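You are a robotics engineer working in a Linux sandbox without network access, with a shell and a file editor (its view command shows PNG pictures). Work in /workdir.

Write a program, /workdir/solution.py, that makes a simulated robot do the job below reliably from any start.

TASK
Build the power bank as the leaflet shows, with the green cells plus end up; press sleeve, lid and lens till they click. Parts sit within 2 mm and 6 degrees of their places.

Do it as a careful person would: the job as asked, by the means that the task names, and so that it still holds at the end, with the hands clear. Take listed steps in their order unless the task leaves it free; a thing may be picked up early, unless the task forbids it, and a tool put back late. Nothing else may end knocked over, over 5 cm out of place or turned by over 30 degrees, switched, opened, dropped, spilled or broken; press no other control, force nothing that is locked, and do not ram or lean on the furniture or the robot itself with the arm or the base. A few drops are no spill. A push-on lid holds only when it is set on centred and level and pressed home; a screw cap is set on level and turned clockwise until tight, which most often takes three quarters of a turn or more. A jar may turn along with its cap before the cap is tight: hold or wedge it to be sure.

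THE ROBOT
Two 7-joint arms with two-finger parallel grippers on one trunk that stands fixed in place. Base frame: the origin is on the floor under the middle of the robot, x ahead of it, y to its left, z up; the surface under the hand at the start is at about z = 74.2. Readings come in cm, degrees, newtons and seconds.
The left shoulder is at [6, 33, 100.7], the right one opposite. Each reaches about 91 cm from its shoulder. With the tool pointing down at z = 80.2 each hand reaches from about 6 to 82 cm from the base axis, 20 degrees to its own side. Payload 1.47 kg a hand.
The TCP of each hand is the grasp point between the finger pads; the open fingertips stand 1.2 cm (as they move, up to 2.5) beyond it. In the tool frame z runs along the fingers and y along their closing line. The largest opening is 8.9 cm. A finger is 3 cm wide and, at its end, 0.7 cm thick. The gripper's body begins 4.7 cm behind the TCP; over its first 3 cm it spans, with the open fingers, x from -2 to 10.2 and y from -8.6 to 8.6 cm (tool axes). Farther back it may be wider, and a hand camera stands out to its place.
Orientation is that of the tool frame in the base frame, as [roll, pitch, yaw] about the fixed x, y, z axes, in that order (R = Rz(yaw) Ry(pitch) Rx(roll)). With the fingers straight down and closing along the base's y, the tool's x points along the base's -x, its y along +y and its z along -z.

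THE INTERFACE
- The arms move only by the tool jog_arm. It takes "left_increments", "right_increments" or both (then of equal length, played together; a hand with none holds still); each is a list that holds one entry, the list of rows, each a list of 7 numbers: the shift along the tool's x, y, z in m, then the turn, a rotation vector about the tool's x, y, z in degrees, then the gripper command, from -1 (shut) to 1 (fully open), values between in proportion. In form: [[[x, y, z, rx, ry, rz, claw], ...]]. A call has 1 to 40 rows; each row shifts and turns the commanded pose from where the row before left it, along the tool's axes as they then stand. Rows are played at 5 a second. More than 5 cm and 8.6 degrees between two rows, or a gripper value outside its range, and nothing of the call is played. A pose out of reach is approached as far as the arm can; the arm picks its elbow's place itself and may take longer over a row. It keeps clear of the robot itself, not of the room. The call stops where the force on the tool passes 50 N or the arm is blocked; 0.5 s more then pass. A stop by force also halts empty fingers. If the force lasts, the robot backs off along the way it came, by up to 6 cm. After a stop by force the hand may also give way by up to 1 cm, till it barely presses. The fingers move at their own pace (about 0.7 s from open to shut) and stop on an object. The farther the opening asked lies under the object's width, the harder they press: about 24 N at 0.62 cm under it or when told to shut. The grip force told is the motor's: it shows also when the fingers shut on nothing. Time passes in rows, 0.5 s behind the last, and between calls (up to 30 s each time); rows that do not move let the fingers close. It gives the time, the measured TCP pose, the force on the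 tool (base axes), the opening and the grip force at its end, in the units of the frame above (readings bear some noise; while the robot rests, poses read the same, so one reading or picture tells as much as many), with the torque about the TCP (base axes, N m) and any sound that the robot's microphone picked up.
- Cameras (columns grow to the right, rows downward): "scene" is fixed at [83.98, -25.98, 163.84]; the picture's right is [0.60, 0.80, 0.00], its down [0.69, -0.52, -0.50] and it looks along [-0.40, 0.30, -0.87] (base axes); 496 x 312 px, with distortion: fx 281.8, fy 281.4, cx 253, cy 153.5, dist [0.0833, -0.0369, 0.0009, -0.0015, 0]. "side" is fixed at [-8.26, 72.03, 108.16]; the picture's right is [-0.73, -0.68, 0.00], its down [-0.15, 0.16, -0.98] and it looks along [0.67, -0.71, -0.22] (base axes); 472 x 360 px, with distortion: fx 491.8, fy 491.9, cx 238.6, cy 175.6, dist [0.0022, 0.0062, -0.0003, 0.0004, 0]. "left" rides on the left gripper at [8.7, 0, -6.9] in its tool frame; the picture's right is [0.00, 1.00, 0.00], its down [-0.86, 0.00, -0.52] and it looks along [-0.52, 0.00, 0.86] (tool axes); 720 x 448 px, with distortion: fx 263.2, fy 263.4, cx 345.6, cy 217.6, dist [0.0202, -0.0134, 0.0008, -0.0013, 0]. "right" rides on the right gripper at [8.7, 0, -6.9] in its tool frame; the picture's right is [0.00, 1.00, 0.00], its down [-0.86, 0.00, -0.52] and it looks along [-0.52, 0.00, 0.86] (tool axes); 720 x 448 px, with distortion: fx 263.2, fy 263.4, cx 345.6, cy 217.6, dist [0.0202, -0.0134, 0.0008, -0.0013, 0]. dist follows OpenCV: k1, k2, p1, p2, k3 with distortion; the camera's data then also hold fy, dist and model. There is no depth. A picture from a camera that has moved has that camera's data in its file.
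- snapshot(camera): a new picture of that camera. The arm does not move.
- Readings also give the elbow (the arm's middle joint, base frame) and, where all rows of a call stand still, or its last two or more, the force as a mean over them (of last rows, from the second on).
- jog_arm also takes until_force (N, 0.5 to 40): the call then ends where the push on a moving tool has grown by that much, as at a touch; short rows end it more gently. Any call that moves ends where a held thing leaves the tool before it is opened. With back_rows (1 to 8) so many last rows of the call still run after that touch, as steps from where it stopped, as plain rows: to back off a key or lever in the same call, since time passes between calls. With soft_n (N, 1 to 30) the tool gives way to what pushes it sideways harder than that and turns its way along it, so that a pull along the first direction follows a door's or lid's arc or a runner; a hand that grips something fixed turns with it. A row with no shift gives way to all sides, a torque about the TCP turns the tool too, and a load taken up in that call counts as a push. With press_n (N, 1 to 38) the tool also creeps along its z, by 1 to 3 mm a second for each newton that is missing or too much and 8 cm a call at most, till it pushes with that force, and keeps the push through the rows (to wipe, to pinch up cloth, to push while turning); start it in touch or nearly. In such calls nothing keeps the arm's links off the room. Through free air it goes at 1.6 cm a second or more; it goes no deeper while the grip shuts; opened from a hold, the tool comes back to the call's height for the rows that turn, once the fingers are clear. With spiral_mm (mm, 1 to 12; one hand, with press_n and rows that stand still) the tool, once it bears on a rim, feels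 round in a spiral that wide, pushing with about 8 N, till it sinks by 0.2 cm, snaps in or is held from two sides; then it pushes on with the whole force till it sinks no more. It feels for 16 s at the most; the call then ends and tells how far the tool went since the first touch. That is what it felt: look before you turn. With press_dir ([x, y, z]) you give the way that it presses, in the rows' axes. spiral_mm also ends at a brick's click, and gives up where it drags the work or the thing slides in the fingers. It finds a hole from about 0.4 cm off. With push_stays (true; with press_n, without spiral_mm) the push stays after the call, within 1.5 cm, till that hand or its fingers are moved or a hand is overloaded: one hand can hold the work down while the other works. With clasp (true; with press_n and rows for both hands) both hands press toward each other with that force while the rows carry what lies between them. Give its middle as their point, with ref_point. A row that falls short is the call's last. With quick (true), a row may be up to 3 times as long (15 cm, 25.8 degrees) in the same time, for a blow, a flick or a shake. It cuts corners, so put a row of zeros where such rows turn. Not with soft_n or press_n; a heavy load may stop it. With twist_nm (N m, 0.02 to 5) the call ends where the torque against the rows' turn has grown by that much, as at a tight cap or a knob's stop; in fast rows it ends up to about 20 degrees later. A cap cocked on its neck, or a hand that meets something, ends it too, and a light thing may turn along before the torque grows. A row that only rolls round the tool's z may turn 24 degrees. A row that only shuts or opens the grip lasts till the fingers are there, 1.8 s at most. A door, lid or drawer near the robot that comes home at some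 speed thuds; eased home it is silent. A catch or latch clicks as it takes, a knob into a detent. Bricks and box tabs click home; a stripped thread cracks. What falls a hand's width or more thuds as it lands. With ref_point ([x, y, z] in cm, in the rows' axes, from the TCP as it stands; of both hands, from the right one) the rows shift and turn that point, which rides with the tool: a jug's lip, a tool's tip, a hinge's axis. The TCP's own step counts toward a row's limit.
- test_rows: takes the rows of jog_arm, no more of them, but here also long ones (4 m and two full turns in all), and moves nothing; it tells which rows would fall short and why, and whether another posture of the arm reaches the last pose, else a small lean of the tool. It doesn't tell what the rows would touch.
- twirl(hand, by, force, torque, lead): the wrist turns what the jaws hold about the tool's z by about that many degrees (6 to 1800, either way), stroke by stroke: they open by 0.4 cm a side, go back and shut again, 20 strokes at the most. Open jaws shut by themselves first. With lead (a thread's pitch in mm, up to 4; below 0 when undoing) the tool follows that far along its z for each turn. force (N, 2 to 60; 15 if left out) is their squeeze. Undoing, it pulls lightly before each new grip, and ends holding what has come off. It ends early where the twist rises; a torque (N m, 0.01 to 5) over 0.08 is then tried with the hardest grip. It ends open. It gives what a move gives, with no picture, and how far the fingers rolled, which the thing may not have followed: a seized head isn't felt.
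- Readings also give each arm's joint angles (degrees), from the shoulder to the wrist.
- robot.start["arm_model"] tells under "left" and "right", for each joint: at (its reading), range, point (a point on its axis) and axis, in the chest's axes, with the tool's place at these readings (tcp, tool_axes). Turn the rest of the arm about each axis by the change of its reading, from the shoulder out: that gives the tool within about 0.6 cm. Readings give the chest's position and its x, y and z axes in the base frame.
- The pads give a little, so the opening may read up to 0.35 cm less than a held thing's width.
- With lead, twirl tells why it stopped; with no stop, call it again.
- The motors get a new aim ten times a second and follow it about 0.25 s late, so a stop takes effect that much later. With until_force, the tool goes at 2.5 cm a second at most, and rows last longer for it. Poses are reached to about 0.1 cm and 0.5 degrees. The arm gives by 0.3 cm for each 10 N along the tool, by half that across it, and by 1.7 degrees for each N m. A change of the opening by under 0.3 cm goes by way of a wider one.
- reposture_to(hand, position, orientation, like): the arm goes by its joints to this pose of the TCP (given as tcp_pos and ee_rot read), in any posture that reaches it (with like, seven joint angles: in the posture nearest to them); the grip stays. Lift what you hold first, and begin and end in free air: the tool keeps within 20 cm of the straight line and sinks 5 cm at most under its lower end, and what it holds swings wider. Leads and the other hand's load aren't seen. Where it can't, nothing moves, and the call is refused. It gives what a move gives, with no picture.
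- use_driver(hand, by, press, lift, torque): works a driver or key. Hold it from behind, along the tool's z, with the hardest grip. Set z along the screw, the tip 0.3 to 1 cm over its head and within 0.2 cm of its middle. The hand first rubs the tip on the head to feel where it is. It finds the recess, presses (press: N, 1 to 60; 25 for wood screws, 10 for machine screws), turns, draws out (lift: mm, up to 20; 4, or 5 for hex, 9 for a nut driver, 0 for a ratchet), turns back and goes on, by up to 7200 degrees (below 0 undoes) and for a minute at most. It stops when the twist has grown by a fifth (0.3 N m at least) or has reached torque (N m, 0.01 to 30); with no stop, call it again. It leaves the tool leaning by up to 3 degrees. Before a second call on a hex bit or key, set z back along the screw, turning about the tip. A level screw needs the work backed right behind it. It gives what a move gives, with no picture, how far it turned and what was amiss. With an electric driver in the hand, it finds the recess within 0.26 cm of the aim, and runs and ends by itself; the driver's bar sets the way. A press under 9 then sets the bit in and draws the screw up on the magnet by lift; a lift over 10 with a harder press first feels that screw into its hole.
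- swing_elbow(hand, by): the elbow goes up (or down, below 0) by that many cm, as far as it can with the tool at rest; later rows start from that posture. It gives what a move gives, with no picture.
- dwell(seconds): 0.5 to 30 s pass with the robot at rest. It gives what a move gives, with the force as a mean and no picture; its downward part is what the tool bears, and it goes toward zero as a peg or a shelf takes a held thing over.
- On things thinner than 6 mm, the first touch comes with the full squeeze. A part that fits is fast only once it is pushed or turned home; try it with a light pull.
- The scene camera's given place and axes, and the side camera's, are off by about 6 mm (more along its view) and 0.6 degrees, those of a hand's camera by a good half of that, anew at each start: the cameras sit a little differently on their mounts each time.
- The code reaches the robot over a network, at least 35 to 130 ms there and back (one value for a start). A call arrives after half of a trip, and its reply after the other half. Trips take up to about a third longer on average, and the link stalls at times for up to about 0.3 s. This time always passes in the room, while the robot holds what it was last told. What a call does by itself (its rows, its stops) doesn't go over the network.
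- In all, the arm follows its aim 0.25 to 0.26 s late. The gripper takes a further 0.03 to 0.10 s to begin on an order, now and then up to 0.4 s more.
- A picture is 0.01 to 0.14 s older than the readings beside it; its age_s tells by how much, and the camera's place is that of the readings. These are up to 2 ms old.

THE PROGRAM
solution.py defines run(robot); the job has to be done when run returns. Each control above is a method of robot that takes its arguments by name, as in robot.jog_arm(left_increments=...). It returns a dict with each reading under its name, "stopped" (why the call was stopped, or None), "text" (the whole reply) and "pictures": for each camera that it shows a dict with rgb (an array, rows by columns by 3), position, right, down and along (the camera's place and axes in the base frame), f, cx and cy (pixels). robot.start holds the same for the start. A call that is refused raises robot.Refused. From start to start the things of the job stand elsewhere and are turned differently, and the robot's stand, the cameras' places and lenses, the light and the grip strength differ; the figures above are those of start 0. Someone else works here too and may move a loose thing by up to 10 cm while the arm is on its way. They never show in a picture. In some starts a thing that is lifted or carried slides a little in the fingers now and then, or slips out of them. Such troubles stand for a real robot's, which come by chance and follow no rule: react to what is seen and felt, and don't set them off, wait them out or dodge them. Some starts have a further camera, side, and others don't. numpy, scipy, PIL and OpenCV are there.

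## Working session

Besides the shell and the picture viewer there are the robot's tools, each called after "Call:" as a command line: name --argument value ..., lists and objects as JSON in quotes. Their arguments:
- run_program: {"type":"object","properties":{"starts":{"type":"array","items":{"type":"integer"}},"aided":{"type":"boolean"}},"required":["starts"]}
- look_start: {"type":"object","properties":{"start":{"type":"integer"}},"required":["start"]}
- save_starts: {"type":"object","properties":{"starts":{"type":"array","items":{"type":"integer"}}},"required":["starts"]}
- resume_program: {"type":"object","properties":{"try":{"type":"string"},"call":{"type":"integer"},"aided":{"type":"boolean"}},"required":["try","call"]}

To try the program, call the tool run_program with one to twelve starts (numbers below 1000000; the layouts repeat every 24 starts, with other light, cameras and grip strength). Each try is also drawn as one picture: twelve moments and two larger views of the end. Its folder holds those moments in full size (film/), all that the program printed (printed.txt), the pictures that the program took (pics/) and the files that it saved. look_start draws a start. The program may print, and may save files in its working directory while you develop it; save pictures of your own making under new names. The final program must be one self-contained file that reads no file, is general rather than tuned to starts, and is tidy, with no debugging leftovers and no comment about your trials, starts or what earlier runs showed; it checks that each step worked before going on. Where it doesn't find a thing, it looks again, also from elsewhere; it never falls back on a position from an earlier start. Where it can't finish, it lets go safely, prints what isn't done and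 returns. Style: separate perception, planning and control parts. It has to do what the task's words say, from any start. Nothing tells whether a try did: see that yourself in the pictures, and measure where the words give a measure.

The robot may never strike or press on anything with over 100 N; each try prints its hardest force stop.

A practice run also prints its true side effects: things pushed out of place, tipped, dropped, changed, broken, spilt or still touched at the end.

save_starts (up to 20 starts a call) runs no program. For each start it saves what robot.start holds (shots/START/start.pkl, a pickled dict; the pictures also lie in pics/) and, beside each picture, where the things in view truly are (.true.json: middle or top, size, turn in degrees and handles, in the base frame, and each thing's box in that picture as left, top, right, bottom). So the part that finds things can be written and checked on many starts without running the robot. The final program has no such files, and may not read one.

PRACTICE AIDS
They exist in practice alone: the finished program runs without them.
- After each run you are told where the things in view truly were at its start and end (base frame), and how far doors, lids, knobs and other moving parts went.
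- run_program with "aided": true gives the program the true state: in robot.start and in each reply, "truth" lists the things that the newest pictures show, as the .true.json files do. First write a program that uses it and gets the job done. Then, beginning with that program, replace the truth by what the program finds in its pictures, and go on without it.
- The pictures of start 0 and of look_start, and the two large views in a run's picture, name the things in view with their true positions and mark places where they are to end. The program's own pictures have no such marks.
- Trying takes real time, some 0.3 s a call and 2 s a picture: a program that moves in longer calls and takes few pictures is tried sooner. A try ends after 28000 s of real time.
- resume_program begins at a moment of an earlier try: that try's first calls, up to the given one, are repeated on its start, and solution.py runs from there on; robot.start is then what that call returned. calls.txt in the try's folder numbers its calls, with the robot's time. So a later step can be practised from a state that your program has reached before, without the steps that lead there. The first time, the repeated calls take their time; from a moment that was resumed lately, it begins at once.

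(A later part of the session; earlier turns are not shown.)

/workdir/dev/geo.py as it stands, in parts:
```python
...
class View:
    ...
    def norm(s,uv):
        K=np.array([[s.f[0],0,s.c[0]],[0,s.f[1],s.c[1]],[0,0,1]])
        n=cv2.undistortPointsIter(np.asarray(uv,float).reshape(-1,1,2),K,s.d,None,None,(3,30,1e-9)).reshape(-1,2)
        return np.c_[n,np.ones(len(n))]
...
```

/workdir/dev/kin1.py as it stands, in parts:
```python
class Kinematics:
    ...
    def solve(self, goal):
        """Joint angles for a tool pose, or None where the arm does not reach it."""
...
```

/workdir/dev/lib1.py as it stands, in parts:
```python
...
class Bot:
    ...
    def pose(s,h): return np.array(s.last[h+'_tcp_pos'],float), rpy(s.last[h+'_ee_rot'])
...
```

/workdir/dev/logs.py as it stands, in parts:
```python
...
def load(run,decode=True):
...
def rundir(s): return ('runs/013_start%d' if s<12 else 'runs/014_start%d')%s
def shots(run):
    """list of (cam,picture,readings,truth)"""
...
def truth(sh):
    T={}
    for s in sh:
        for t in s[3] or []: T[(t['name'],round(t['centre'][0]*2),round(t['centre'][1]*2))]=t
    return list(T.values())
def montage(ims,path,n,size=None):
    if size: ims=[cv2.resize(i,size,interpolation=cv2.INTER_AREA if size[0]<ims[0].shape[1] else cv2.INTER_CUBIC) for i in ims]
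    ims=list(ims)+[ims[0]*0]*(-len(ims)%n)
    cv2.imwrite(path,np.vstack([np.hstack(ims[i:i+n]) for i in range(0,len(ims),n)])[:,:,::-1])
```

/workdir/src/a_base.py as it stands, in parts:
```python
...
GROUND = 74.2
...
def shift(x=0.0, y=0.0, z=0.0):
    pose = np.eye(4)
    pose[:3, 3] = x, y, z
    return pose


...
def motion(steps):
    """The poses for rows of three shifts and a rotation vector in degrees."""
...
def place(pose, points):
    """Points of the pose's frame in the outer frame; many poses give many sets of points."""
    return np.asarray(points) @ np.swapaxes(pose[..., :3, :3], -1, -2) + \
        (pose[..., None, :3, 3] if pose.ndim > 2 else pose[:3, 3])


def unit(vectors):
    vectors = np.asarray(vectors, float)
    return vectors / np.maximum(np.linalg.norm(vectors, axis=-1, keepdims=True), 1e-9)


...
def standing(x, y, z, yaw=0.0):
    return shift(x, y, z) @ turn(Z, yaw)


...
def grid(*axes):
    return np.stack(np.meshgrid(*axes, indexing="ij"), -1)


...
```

View /workdir/dev/m.png

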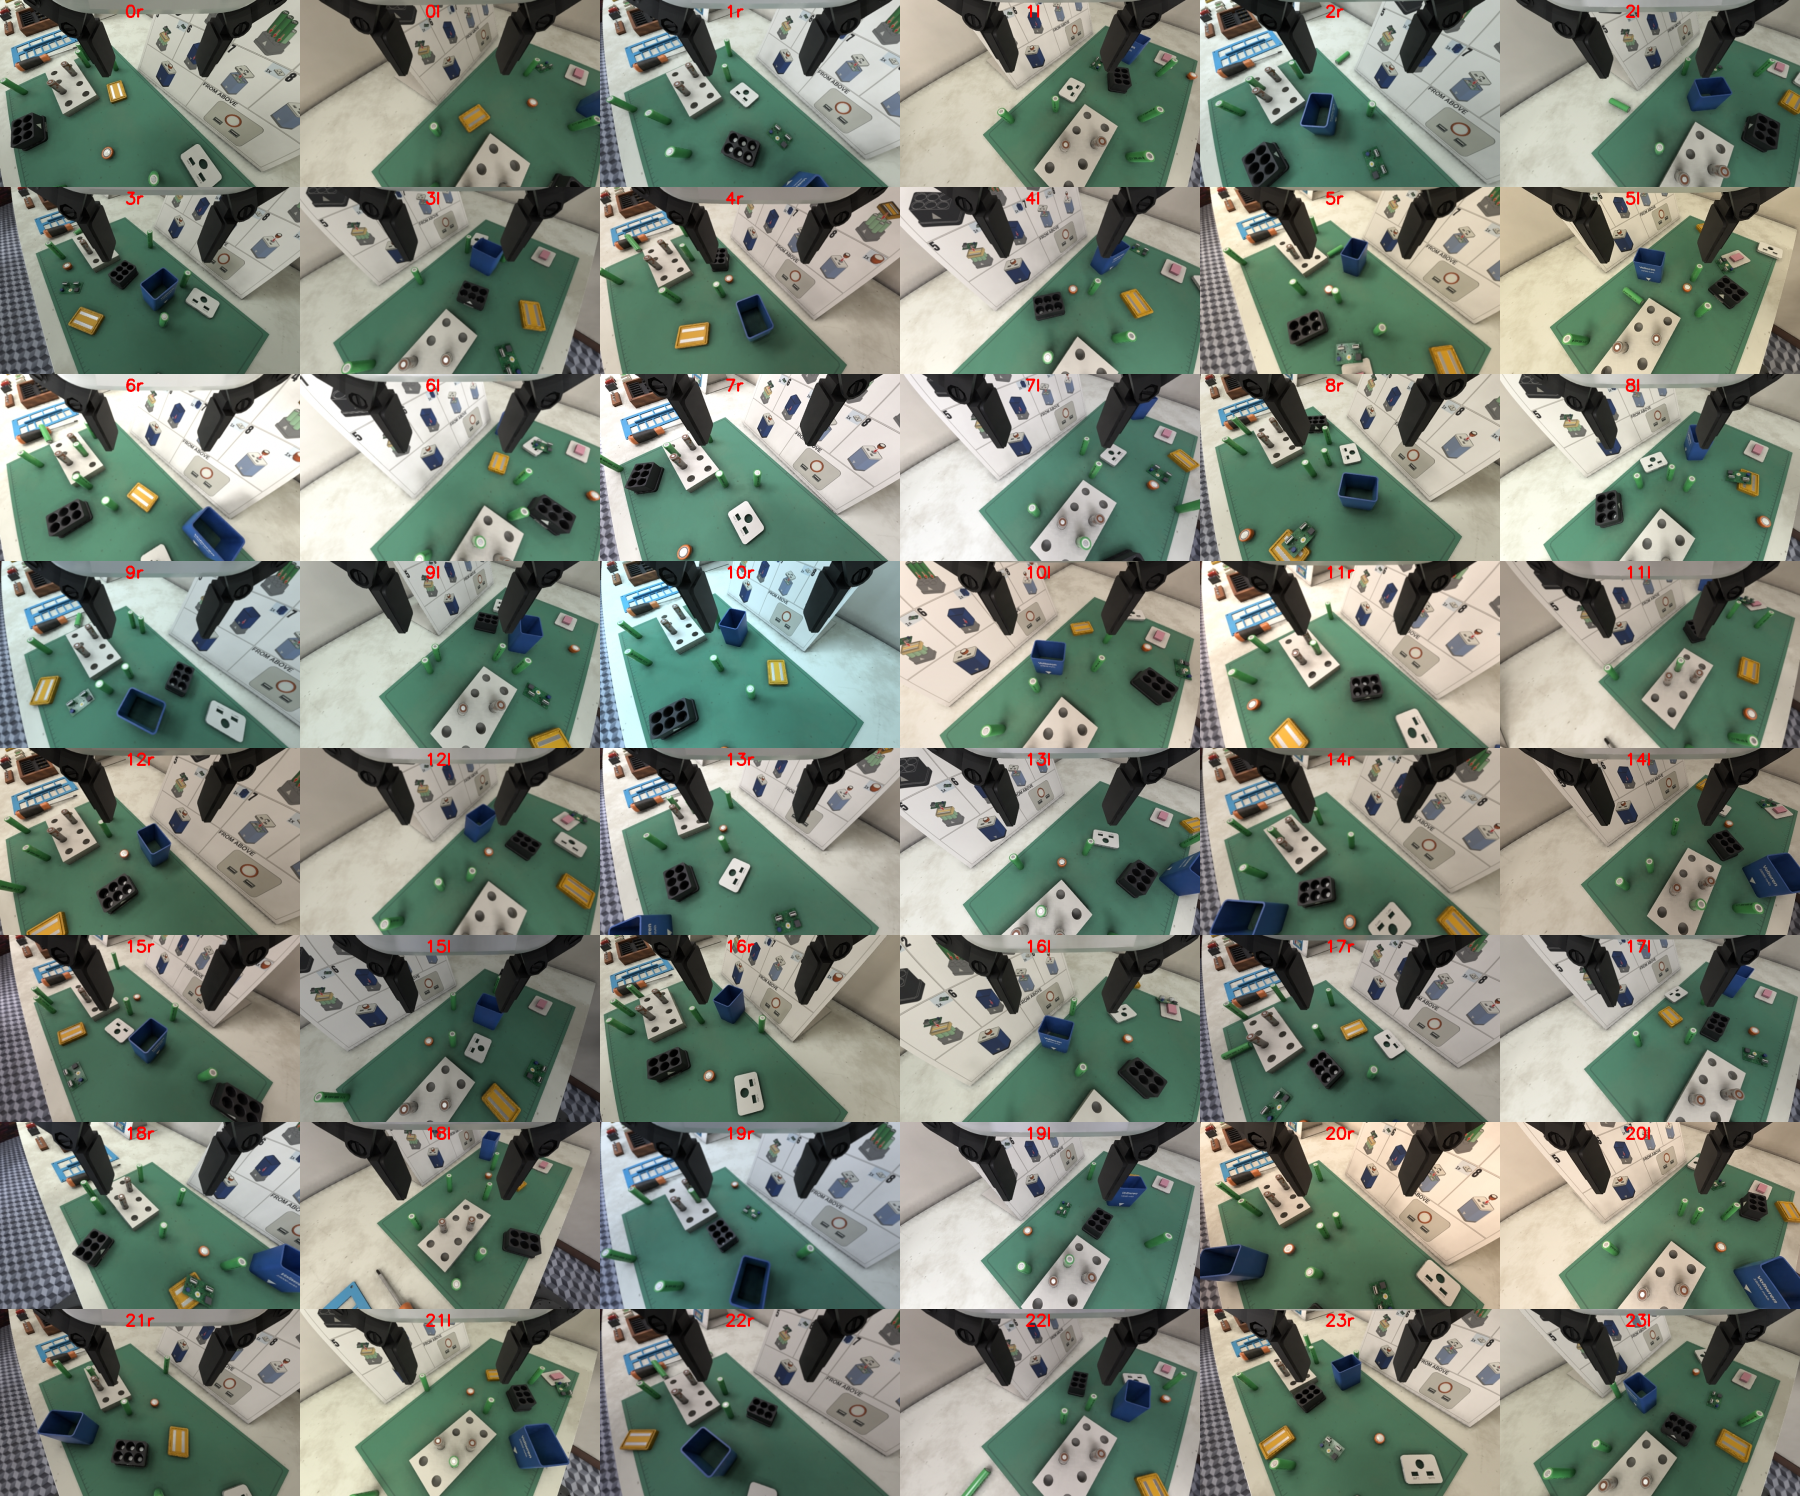

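```bash
cd /workdir && cat > src/b_hand.py <<'E'

# ======================================================================================
# Shapes
# ======================================================================================

WIDE = 8.9
PAD = 1.5


def fingertip(opening):
    """How far the fingertips stand beyond the TCP: they swing on links as they open."""
    return np.sqrt(5.5 ** 2 - (opening / 2 - 0.885) ** 2) - 3.0


def block(near, far, spacing):
    """Points on the skin of a solid between two rectangles (x0, x1, y0, y1, z)."""
    near, far = np.array(near, float), np.array(far, float)
    spans = [max(r[1] - r[0] for r in (near, far)), max(r[3] - r[2] for r in (near, far)),
             np.abs(far - near).max()]
    shares = grid(*(np.linspace(0, 1, int(np.ceil(span / spacing)) + 1) for span in spans))
    shares = shares[((shares == 0) | (shares == 1)).any(-1)]
    r = near + shares[:, 2:] * (far - near)
    return np.c_[r[:, 0] + shares[:, 0] * (r[:, 1] - r[:, 0]),
                 r[:, 2] + shares[:, 1] * (r[:, 3] - r[:, 2]), r[:, 4]]


def finger_pieces(opening):
    """Both fingers with their links, as convex clouds of points in the tool frame."""
    y, tip = opening / 2, fingertip(opening)
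    out, back = 5.5 + 0.37 * opening, -3.6 - 0.33 * opening
    one = [block((-PAD, PAD, y, y + 0.7, tip), (-PAD, PAD, y, y + 0.8, tip - 4.6), 0.5),
           block((-0.9, 0.9, y + 0.7, y + 1.4, tip - 0.9),
                 (-0.9, 0.9, y + 0.7, y + 1.4, tip - 4.6), 0.7),
           block((-1.45, 1.45, y + 0.2, y + 1.7, tip - 4.0),
                 (-1.45, 1.45, min(y, 3.0), out, back), 0.9),
           block((-0.8, 0.8, 4.0, out, back), (-0.8, 0.8, 4.0, 5.5, back - 3), 1.0)]
    return one + [piece * [1, -1, 1] for piece in one]


PALM = block((-2.0, 2.6, -4.6, 4.6, -4.4), (-2.3, 3.1, -5.4, 5.4, -6.0), 1.0)
HAND_BACK = np.vstack([
    block((-2.3, 3.1, -5.4, 5.4, -6.0), (-3.8, 3.9, -4.8, 4.8, -17.0), 1.3),
    block((-5.7, -3.2, -1.8, 1.8, -7.7), (-5.7, -3.2, -1.8, 1.8, -12.5), 1.0),
    block((7.4, 11.2, -1.6, 1.6, -6.0), (7.4, 11.2, -1.6, 1.6, -10.0), 1.0),
    block((7.0, 8.5, -0.6, 0.6, -8.2), (3.5, 4.5, -0.6, 0.6, -11.5), 1.0),
    block((-5.0, 5.0, -5.0, 5.0, -17.0), (-9.0, 9.0, -9.0, 9.0, -27.0), 2.5)])

E
cat > src/d_view.py <<'E'

# ======================================================================================
# Perception: pictures
# ======================================================================================


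class View:
    """One picture of a hand's camera, with the lens and the place it was taken from."""

    def __init__(self, side, picture, tool, opening, mount=np.zeros(6)):
        self.side, self.tool, self.opening = side, tool, opening
        self.rgb = np.ascontiguousarray(picture["rgb"])
        self.focal = np.array([picture["f"], picture.get("fy", picture["f"])], float)
        self.centre = np.array([picture["cx"], picture["cy"]], float)
        self.bend = np.array(picture.get("dist", np.zeros(5)), float)
        self.told = shift(*picture["position"])
        self.told[:3, :3] = Rotation.from_matrix(
            np.transpose([picture["right"], picture["down"], picture["along"]])).as_matrix()
        self.correct(mount)

    def correct(self, mount):
        """Applies the camera's true seat on its mount, and masks out the hand's own fingers."""
        self.pose = self.told @ motion(mount)
        self.eye = self.pose[:3, 3]
        self.clear = np.zeros(self.rgb.shape[:2], np.uint8)
        self.clear[2:-2, 2:-2] = 1
        for piece in finger_pieces(self.opening) + [PALM]:
            hull = cv2.convexHull(np.int32(self.project(place(self.tool, piece))))
            cv2.fillConvexPoly(self.clear, hull, 0)
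        self.clear = cv2.erode(self.clear, np.ones((5, 5), np.uint8))

    def project(self, points):
        seen = (points - self.eye) @ self.pose[:3, :3]
        depth = np.maximum(seen[..., 2], 0.1)
        x, y = np.clip(seen[..., 0] / depth, -3, 3), np.clip(seen[..., 1] / depth, -3, 3)
        k1, k2, p1, p2, k3 = self.bend
        r = np.minimum(x * x + y * y, 3.0)
        gain = 1 + r * (k1 + r * (k2 + r * k3))
        bent = [x * gain + 2 * p1 * x * y + p2 * (r + 2 * x * x),
                y * gain + p1 * (r + 2 * y * y) + 2 * p2 * x * y]
        return np.stack(bent, -1) * self.focal + self.centre

    def directions(self, pixels):
        """The pixels' lines of sight in the camera's own frame."""
        matrix = np.diag([*self.focal, 1.0])
        matrix[:2, 2] = self.centre
        flat = cv2.undistortPointsIter(np.reshape(pixels, (-1, 1, 2)).astype(float), matrix,
                                       self.bend, None, None, (3, 20, 1e-8)).reshape(-1, 2)
        return unit(np.c_[flat, np.ones(len(flat))])

    def sees(self, pixels):
        return sample(self.clear, pixels, cv2.INTER_NEAREST) > 0


def sample(image, pixels, how=cv2.INTER_LINEAR):
    """The image's values at any array of pixel positions; zero outside of it."""
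    count = pixels.size // 2
    flat = np.zeros((-(-max(count, 1) // 1024) * 1024, 2), np.float32)
    flat[:count] = pixels.reshape(-1, 2)
    values = cv2.remap(image, flat.reshape(-1, 1024, 2), None, how)
    return values.reshape(len(flat), -1)[:count].reshape(pixels.shape[:-1] + image.shape[2:])


def landmarks(view, plane, half, cell):
    """SIFT points of the picture as laid flat on a plane: places, directions, descriptors."""
    steps = np.arange(-half, half, cell)
    points = place(plane, grid(steps, steps, [0.0])[:, :, 0])
    pixels = view.project(points)
    steep = np.abs(unit(view.eye - points) @ plane[:3, 2]) > 0.5
    mask = cv2.erode(np.uint8(view.sees(pixels) & steep), np.ones((11, 11), np.uint8))
    flat = sample(cv2.cvtColor(view.rgb, cv2.COLOR_RGB2GRAY), pixels, cv2.INTER_CUBIC)
    sift = cv2.SIFT_create(contrastThreshold=0.012, enable_precise_upscale=True)
    found = {key.pt: key for key in sift.detect(flat, mask) if key.size > 2.5}
    keys = sorted(found.values(), key=lambda key: -key.response)[:900]
    for key in keys:
        key.angle = 0
    keys, descriptors = sift.compute(flat, keys)
    if len(keys) < 2:
        return np.zeros((2, 3)), np.zeros((2, 3)), np.zeros((2, 128), np.float32)
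    places = place(plane, [(key.pt[1] * cell - half, key.pt[0] * cell - half, 0) for key in keys])
    return places, view.directions(view.project(places)), np.float32(unit(descriptors))


def pair_landmarks(marks, reach):
    """Landmarks seen in two views: both views' numbers and both directions."""
    pairs = [np.zeros((0, 8))]
    for (i, a), (j, b) in itertools.combinations(enumerate(marks), 2):
        gap = (a[0] ** 2).sum(1)[:, None] + (b[0] ** 2).sum(1) - 2 * a[0] @ b[0].T
        likeness = np.where(gap < reach ** 2, a[2] @ b[2].T, 0)
        rows, best = np.arange(len(likeness)), likeness.argmax(1)
        mutual = likeness.argmax(0)[best] == rows
        first = likeness[rows, best]
        likeness[rows, best] = 0
        good = mutual & (first > 0.86) & (1 - first < 0.55 * (1 - likeness.max(1)))
        pairs.append(np.c_[np.tile([i, j], (good.sum(), 1)), a[1][good], b[1][best[good]]])
    pairs = np.vstack(pairs)
    return pairs[:, 0].astype(int), pairs[:, 1].astype(int), pairs[:, 2:5], pairs[:, 5:]


def intersect(first, second, from_first, from_second):
    """Where pairs of sight lines meet: the points, the miss in radians, the sine between."""
    a = np.einsum("nij,nj->ni", first[:, :3, :3], from_first)
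    b = np.einsum("nij,nj->ni", second[:, :3, :3], from_second)
    base, across = second[:, :3, 3] - first[:, :3, 3], np.cross(a, b)
    sine = np.maximum(np.linalg.norm(across, axis=1), 1e-6)
    across /= sine[:, None]
    along_a = (np.cross(base, b) * across).sum(1) / sine
    along_b = (np.cross(base, a) * across).sum(1) / sine
    points = first[:, :3, 3] + (a * along_a[:, None] + base + b * along_b[:, None]) / 2
    return points, (base * across).sum(1) / (np.hypot(along_a, along_b) + 1e-6), sine


def calibrate(views):
    """Finds how each camera sits on its hand, by making the views of the table agree.

    Each view may also differ a little from its reading. The views are corrected in place.
    """
    marks = []
    for view in views:
        ahead = unit(view.pose[:3, 2] - Z)
        middle = view.eye + ahead * (GROUND - view.eye[2]) / ahead[2]
        marks.append(landmarks(view, shift(*middle), 28, 0.085))
    i, j, from_i, from_j = pair_landmarks(marks, 3.5)
    told = np.array([view.told for view in views])
    sides = sorted({view.side for view in views})
    shares = np.c_[[[view.side == side for side in sides] for view in views], np.eye(len(views))]
    spread = np.r_[np.tile([0.3, 0.3, 0.5, 0.4, 0.4, 0.4], len(sides)),
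                   np.tile([0.04, 0.04, 0.04, 0.1, 0.1, 0.1], len(views))]
    unknown = np.zeros((shares.shape[1], 6))

    def errors(first, second):
        points, miss, sine = intersect(first, second, from_i, from_j)
        return np.c_[miss / 0.001, (points[:, 2] - GROUND) * sine / 0.06], points, sine

    for scale in (16, 16, 8, 8, 4, 4, 2, 2, 1.5, 1.5, 1.5):
        poses = told @ motion(shares @ unknown)
        error, points, sine = errors(poses[i], poses[j])
        sound = (np.abs(points[:, 2] - GROUND - 3) < 5) & (sine > 0.15)
        weight = sound[:, None] / (1 + (error / scale) ** 2) ** 2
        on_mat = np.zeros(len(i), bool)
        for k, view in enumerate(views):
            on_mat[i == k] = view.mat_around(points[i == k])
        weight[:, 1] *= weight[:, 0] * on_mat
        jacobian = np.zeros((len(i), 2, len(unknown), 6))
        for axis, nudge in enumerate(motion(np.eye(6) * 1e-3)):
            for number, moved in ((i, errors(poses[i] @ nudge, poses[j])),
                                  (j, errors(poses[i], poses[j] @ nudge))):
                jacobian[..., axis] += (moved[0] - error)[..., None] * shares[number, None] / 1e-3
        jacobian = jacobian.reshape(2 * len(i), -1)
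        weighted = jacobian.T * weight.ravel() * 0.3
        unknown -= np.linalg.solve(weighted @ jacobian + np.diag(spread ** -2),
                                   weighted @ error.ravel() + unknown.ravel() / spread ** 2
                                   ).reshape(-1, 6)
    for view, mount in zip(views, shares @ unknown):
        view.correct(mount)
    calibrate.dbg = (weight, error, points, sine, unknown)
    return dict(zip(sides, unknown))

E
cat > dev/t_cal.py <<'E'
import sys,time,pickle; sys.path.insert(0,'dev')
from logs import *
exec(''.join(open('src/'+f).read() for f in ('a_base.py','b_hand.py','d_view.py')))
np.set_printoptions(precision=2,suppress=True,linewidth=170)
def tool_of(r,c):
    T=shift(*r[c+'_tcp_pos']); T[:3,:3]=Rotation.from_euler('xyz',r[c+'_ee_rot'],degrees=True).as_matrix(); return T
def mat_around(self,points):
    if not hasattr(self,'_m'):
        b=cv2.blur(np.float32(self.rgb),(9,9)); self._m=np.uint8((b[...,1]>1.25*b[...,0])&(b[...,2]>0.95*b[...,0])&(b[...,1]>40)); self._m=cv2.erode(self._m,np.ones((5,5),np.uint8))
    return sample(self._m,self.project(points),cv2.INTER_NEAREST)>0
View.mat_around=mat_around
if __name__=='__main__':
  for s in map(int,sys.argv[1:]):
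    sh=shots(rundir(s)); V=[View(c,p,tool_of(r,c),r[c+'_gripper_width']) for c,p,r,t in sh[:20]]
    t=time.time(); m=calibrate(V); w,e,P,sn,u=calibrate.dbg
    print(s,'%.1fs'%(time.time()-t),len(w),int(w[:,0].sum()),int(w[:,1].sum()),'mad %.2f'%np.median(abs(e[w[:,0]>0.1,0])),m['left'],m['right'],'view sd',u[2:].std(0))
  ims=[]
  for v in V[:2]+V[10:12]:
    im=v.rgb.copy(); im[v.clear==0]=im[v.clear==0]//2+np.uint8([100,0,0])
    for p in v.project(P[w[:,0]>0.3]): cv2.circle(im,(int(p[0]),int(p[1])),1,(255,0,255))
    ims.append(im[::-1,::-1])
  montage(ims,'dev/m.png',2)
E
python3 dev/t_cal.py 1 6 10 15 0
```

```text
1 7.1s 4943 1943 756 mad 0.40 [ 0.35 -0.19 -0.12  0.34  0.19  0.02] [ 0.2   0.15 -0.04  0.02  0.17 -0.1 ] view sd [0.01 0.01 0.02 0.04 0.04 0.05]
6 4.9s 3296 1370 361 mad 0.47 [-0.08  0.43  0.53 -0.27  0.12  0.2 ] [ 0.21  0.21 -0.48  0.1   0.06 -0.2 ] view sd [0.01 0.01 0.02 0.03 0.02 0.03]
10 5.7s 5186 2170 839 mad 0.36 [ 0.41 -0.01  0.17  0.1  -0.    0.14] [ 0.51 -0.16  0.38  0.09  0.01  0.05] view sd [0.01 0.01 0.01 0.03 0.02 0.03]
15 4.6s 4925 1617 432 mad 0.39 [ 0.04  0.08 -0.73 -0.23  0.41  0.16] [ 0.15  0.2   0.56  0.02  0.09 -0.08] view sd [0.01 0.01 0.02 0.02 0.02 0.02]
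0 4.5s 3541 1410 238 mad 0.43 [-0.16  0.07  0.14 -0.28  0.26  0.38] [-0.01  0.15 -0.31 -0.14  0.03 -0.06] view sd [0.01 0.01 0.02 0.03 0.04 0.04]
```

View /workdir/dev/m.png

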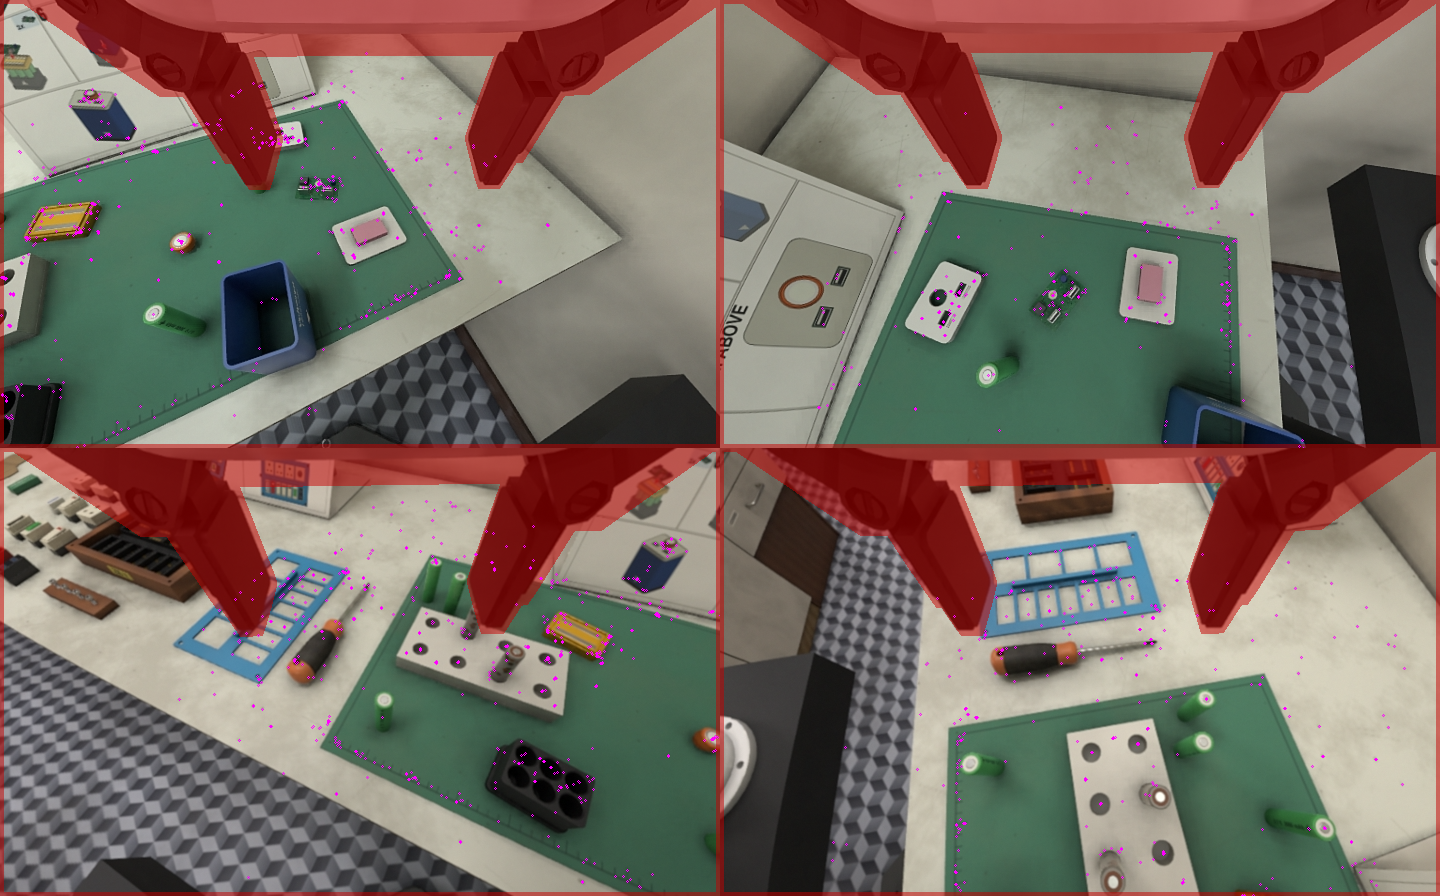

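```bash
cd /workdir && cat > dev/mkcal.py <<'E'
import sys; sys.path.insert(0,'dev')
from t_cal import *
out={}
for s in range(24):
    sh=shots(rundir(s)); V=[View(c,p,tool_of(r,c),r[c+'_gripper_width']) for c,p,r,t in sh[:20]]
    m=calibrate(V); w,e,P,sn,u=calibrate.dbg
    out[s]=[ (u[0 if v.side=='left' else 1]+u[2+i]) for i,v in enumerate(V)]+[m[x[0]] for x in sh[20:]]
    print(s,int(w[:,0].sum()),int(w[:,1].sum()),end=' | ',flush=True)
pickle.dump(out,open('dev/cal.pkl','wb'))
E
python3 dev/mkcal.py; cat > dev/t_crop.py <<'E'
import sys; sys.path.insert(0,'dev')
from t_cal import *
CAL=pickle.load(open('dev/cal.pkl','rb'))
def views(s):
    sh=shots(rundir(s)); return [View(c,p,tool_of(r,c),r[c+'_gripper_width'],m) for (c,p,r,t),m in zip(sh,CAL[s])],truth(sh)
def crop(v,P,half,n=200):
    d=unit(P-v.eye); a=unit(np.cross(d,Z+1e-3*X)); b=np.cross(d,a); st=np.linspace(-half,half,n); g=grid(st,st)
    return sample(v.rgb,v.project(P+g[...,1:]*a+g[...,:1]*b),cv2.INTER_CUBIC)
if __name__=='__main__':
  ims=[]
  for s in (2,3,5,8,9,17,22,23,4,6):
    V,T=views(s)
    for t in T:
        if t['name']=='green cell' and t['tilt']>20:
            P=np.array(t['centre']); print(s,t)
            ok=[v for v in V if v.sees(v.project(P+np.array([[3,0,0],[-3,0,0],[0,3,0],[0,-3,0]]))).all() and np.linalg.norm(v.eye-P)<42]
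            best=[]
            for az in range(0,360,90):
                d=np.array([np.cos(np.radians(az+t['yaw'])),np.sin(np.radians(az+t['yaw'])),0])
                best.append(max(ok,key=lambda v:unit(v.eye-P)@d/np.linalg.norm(v.eye-P)))
            ims+=[crop(v,P,4.2) for v in best]
  montage(ims,'dev/m.png',8)
E
python3 dev/t_crop.py
```

```text
0 1410 238 | 1 1943 756 | 2 1814 483 | 3 1528 420 | 4 1925 535 | 5 1428 350 | 6 1370 361 | 7 1781 527 | 8 2132 921 | 9 1719 426 | 10 2170 839 | 11 1649 390 | 12 1590 349 | 13 1809 564 | 14 1364 292 | 15 1617 432 | 16 1793 499 | 17 2144 739 | 18 1498 460 | 19 1191 248 | 20 1411 426 | 21 1733 544 | 22 1291 148 | 23 1788 551 | 2 {'name': 'green cell', 'centre': [75.6, 16.1, 74.9], 'size': [1.8, 1.8, 6.5], 'yaw': 102.0, 'tilt': 90, 'foot_top_z': [73.6, 76.2]}
3 {'name': 'green cell', 'centre': [61.6, 40.1, 74.9], 'size': [1.8, 1.8, 6.5], 'yaw': 110.0, 'tilt': 90, 'foot_top_z': [73.7, 76.0]}
5 {'name': 'green cell', 'centre': [71.5, 14.8, 75.1], 'size': [1.8, 1.8, 6.5], 'yaw': 93.0, 'tilt': 90, 'foot_top_z': [74.0, 76.2]}
8 {'name': 'green cell', 'centre': [71.6, 42.7, 74.9], 'size': [1.8, 1.8, 6.5], 'yaw': 2.0, 'tilt': 90, 'foot_top_z': [73.8, 76.0]}
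9 {'name': 'green cell', 'centre': [57.7, 31.5, 74.9], 'size': [1.8, 1.8, 6.5], 'yaw': -30.0, 'tilt': 90, 'foot_top_z': [73.8, 76.0]}
17 {'name': 'green cell', 'centre': [41.2, 16.1, 75.1], 'size': [1.8, 1.8, 6.5], 'yaw': -96.0, 'tilt': 90, 'foot_top_z': [74.0, 76.2]}
22 {'name': 'green cell', 'centre': [52.4, 31.9, 76.2], 'size': [1.8, 1.8, 6.5], 'yaw': -113.0, 'tilt': 63, 'foot_top_z': [73.8, 78.6]}
22 {'name': 'green cell', 'centre': [70.0, 33.2, 74.9], 'size': [1.8, 1.8, 6.5], 'yaw': 8.0, 'tilt': 90, 'foot_top_z': [73.6, 76.2]}
23 {'name': 'green cell', 'centre': [71.7, 41.8, 74.9], 'size': [1.8, 1.8, 6.5], 'yaw': 176.0, 'tilt': 90, 'foot_top_z': [73.8, 76.0]}
4 {'name': 'green cell', 'centre': [45.0, 41.8, 76.4], 'size': [1.8, 1.8, 6.5], 'yaw': 74.0, 'tilt': 59, 'foot_top_z': [73.8, 79.0]}
6 {'name': 'green cell', 'centre': [48.0, 36.9, 76.2], 'size': [1.8, 1.8, 6.5], 'yaw': -130.0, 'tilt': 64, 'foot_top_z': [73.8, 78.6]}
```

View /workdir/dev/m.png

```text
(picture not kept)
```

```bash
cd /workdir && cat > dev/t_crop2.py <<'E'
import sys; sys.path.insert(0,'dev')
from t_crop import *
ims=[];bs=[]
for s in range(24):
    V,T=views(s)
    for t in T:
        P=np.array(t['centre'])
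        if t['name']=='green cell' and t['tilt']<20:
            P[2]+=3.25
            v=min([v for v in V if v.sees(v.project(P+np.array([[1,0,0],[-1,0,0],[0,1,0],[0,-1,0]]))).all()],key=lambda v:np.linalg.norm(v.eye-P))
            ims.append(crop(v,P,1.2,80))
        if 'board' in t['name']:
            ok=sorted([v for v in V if v.sees(v.project(P+np.array([[3,0,0],[-3,0,0],[0,3,0],[0,-3,0]]))).all()],key=lambda v:np.linalg.norm(v.eye-P))
            bs+=[crop(v,P,4.5,200) for v in ok[:2]]
montage(ims,'dev/m.png',18); montage(bs,'dev/m2.png',8)
E
python3 dev/t_crop2.py
```

```text
(no output)
```

View /workdir/dev/m.png

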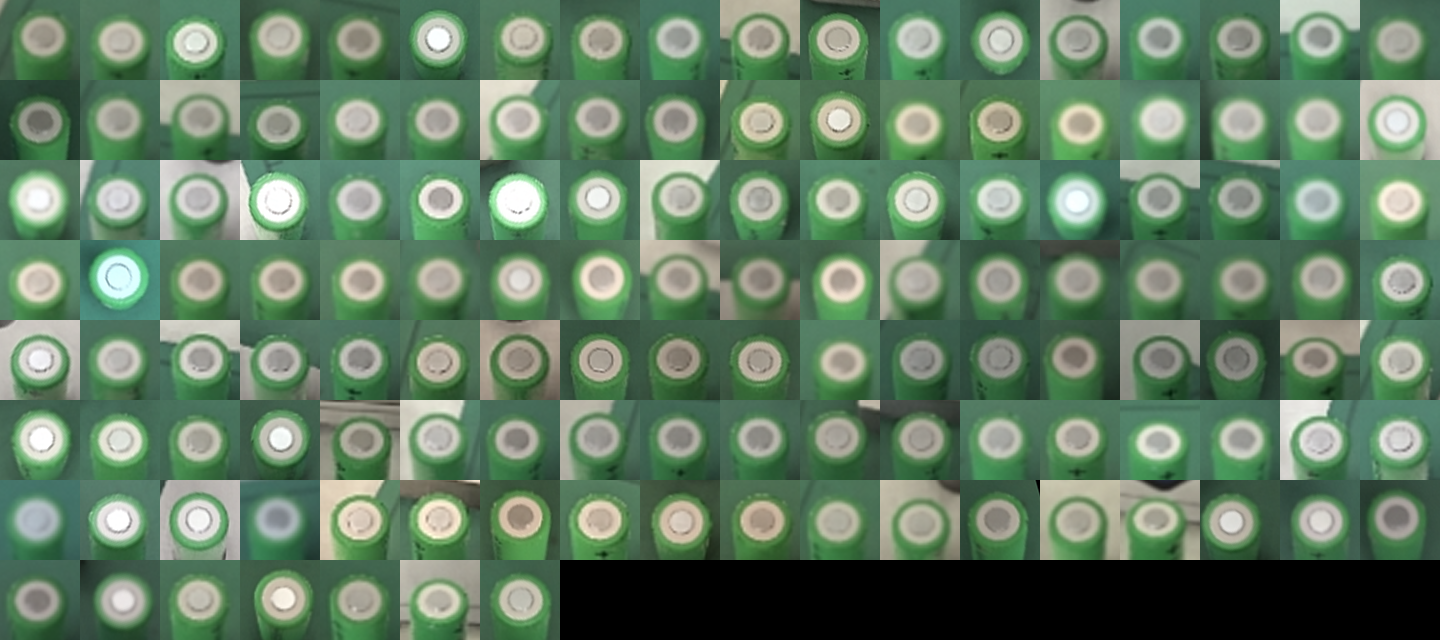

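View /workdir/dev/m2.png

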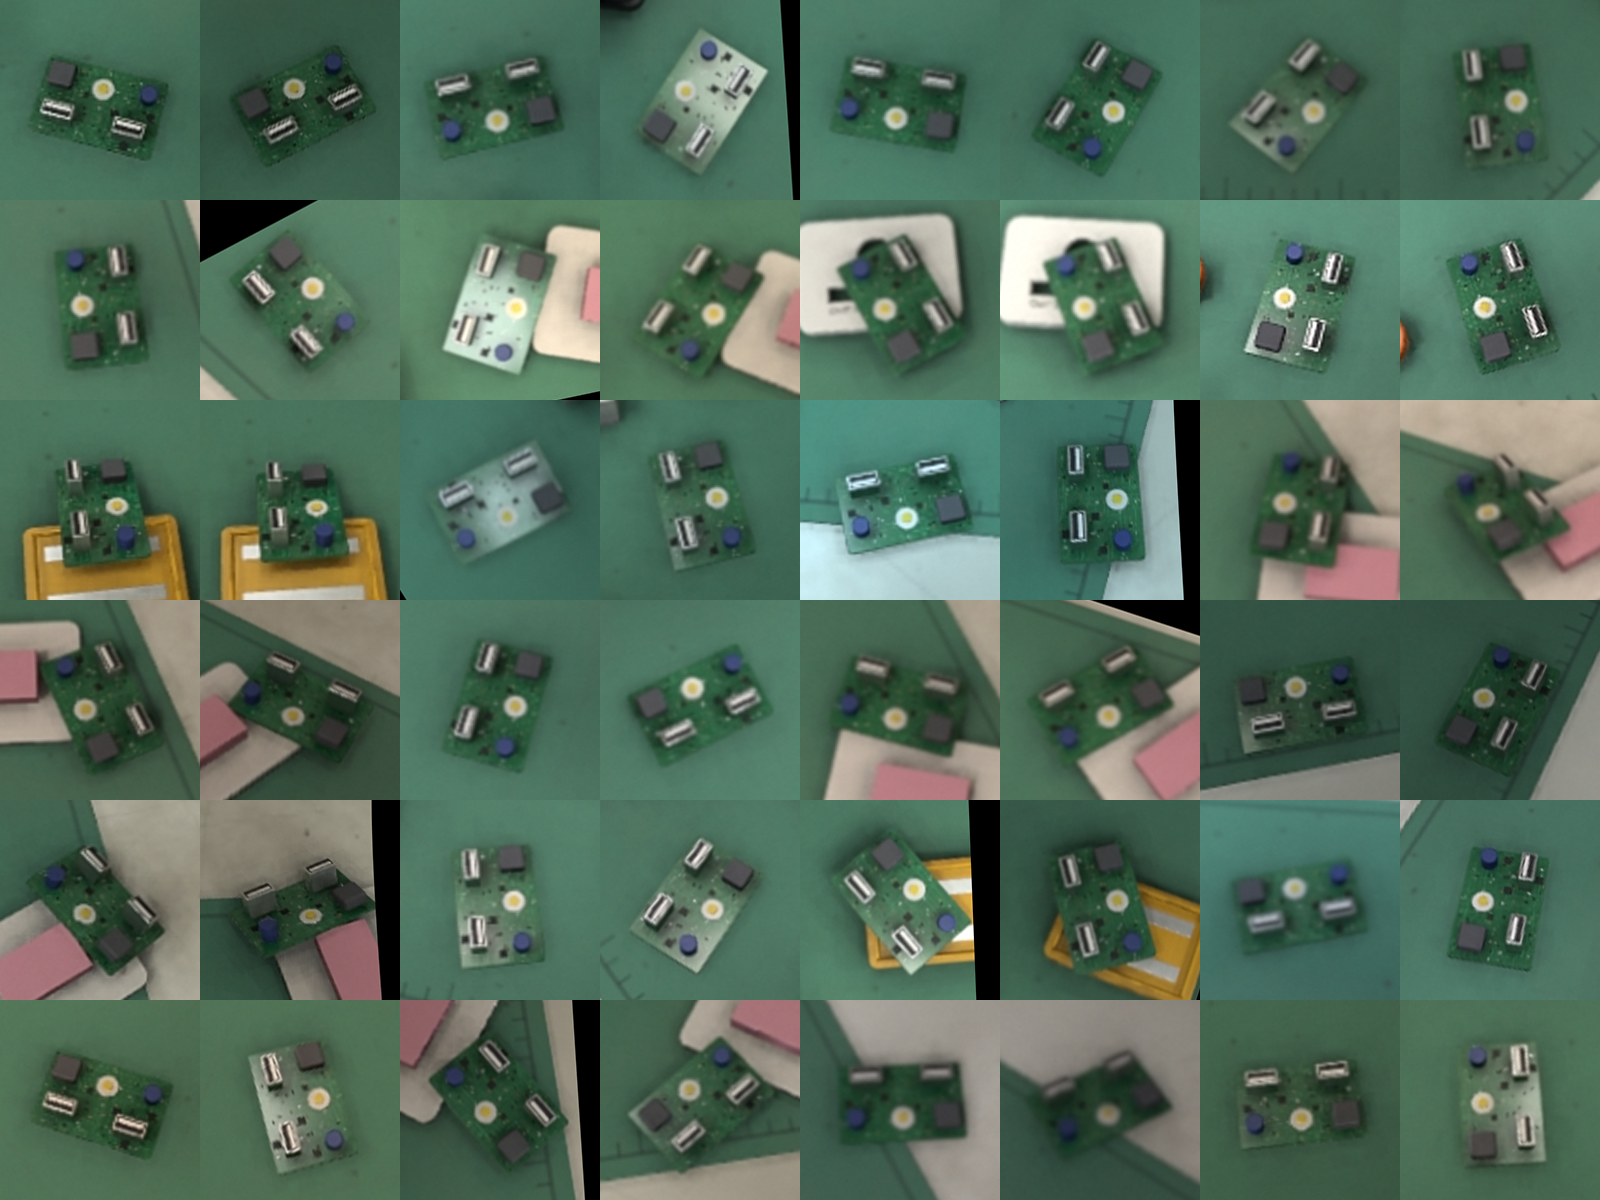

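```bash
cd /workdir && cat > dev/t_avg.py <<'E'
import sys; sys.path.insert(0,'dev')
from t_crop import *
H={'foot':3.6,'cap':1.35,'board':1.3,'sleeve':7.7,'lid':1.0,'lens':1.5}
jobs=[('foot','top',3.6),('foot','front',2.4),('foot','back',2.4),('cap','top',1.35),('cap','front',2.4),('cap','back',2.4),('sleeve','top',7.7),('sleeve','front',2.7),('sleeve','back',2.7),('lid','top',1.0),('lid','front',2.7),('lens','top',1.5),('lens','front',0.6),('board','top',1.3),('board','top',0.2),('board','front',1.45)]
acc=[[] for j in jobs]; res=0.025
a=np.arange(-4.5,4.5,res)
for s in range(24):
    V,T=views(s)
    for k,(n,face,h) in enumerate(jobs):
        t=[t for t in T if n in t['name']][0]
        if t['tilt']>0 or abs(t['foot_top_z'][0]-74.2)>0.05: continue
        P=standing(*t['centre'][:2],74.2,t['yaw'])
        if face=='top': g=grid(-a,a,[h])[:,:,0][...,[1,0,2]]; nrm=Z
        else:
            sg=1 if face=='front' else -1
            g=grid(4-a,a*sg,[-h*sg])[:,:,0][...,[1,2,0]]; nrm=-sg*Y
        W=place(P,g); c=place(P,[0,0,H[n]/2])
        for v in V:
            d=v.eye-c; f=unit(d)@(P[:3,:3]@nrm)
            if f>(0.85 if face=='top' else 0.55) and np.linalg.norm(d)<(30 if face=='top' else 42):
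                px=v.project(W)
                if v.sees(px[60:-60:10,30:-30:10]).all(): acc[k].append(sample(v.rgb,px,cv2.INTER_CUBIC))
ims=[]
for (n,face,h),A in zip(jobs,acc):
    im=np.median(A,0)/255 if A else np.zeros((len(a),len(a),3)); im=np.uint8(255*np.clip(im*1.25,0,1)**(0.55 if n in('foot','sleeve') else 1))
    for x in range(-4,5):
        for y in range(-4,5): cv2.drawMarker(im,(int(round((x+4.5)/res)),int(round((y+4.5)/res))),(255,0,255),0,5 if x or y else 13,1)
    cv2.putText(im,f'{n} {face} {h} n={len(A)}',(3,12),0,0.45,(255,255,0)); ims.append(im)
montage(ims,'dev/m.png',4)
E
python3 dev/t_avg.py
```

```text
(no output)
```

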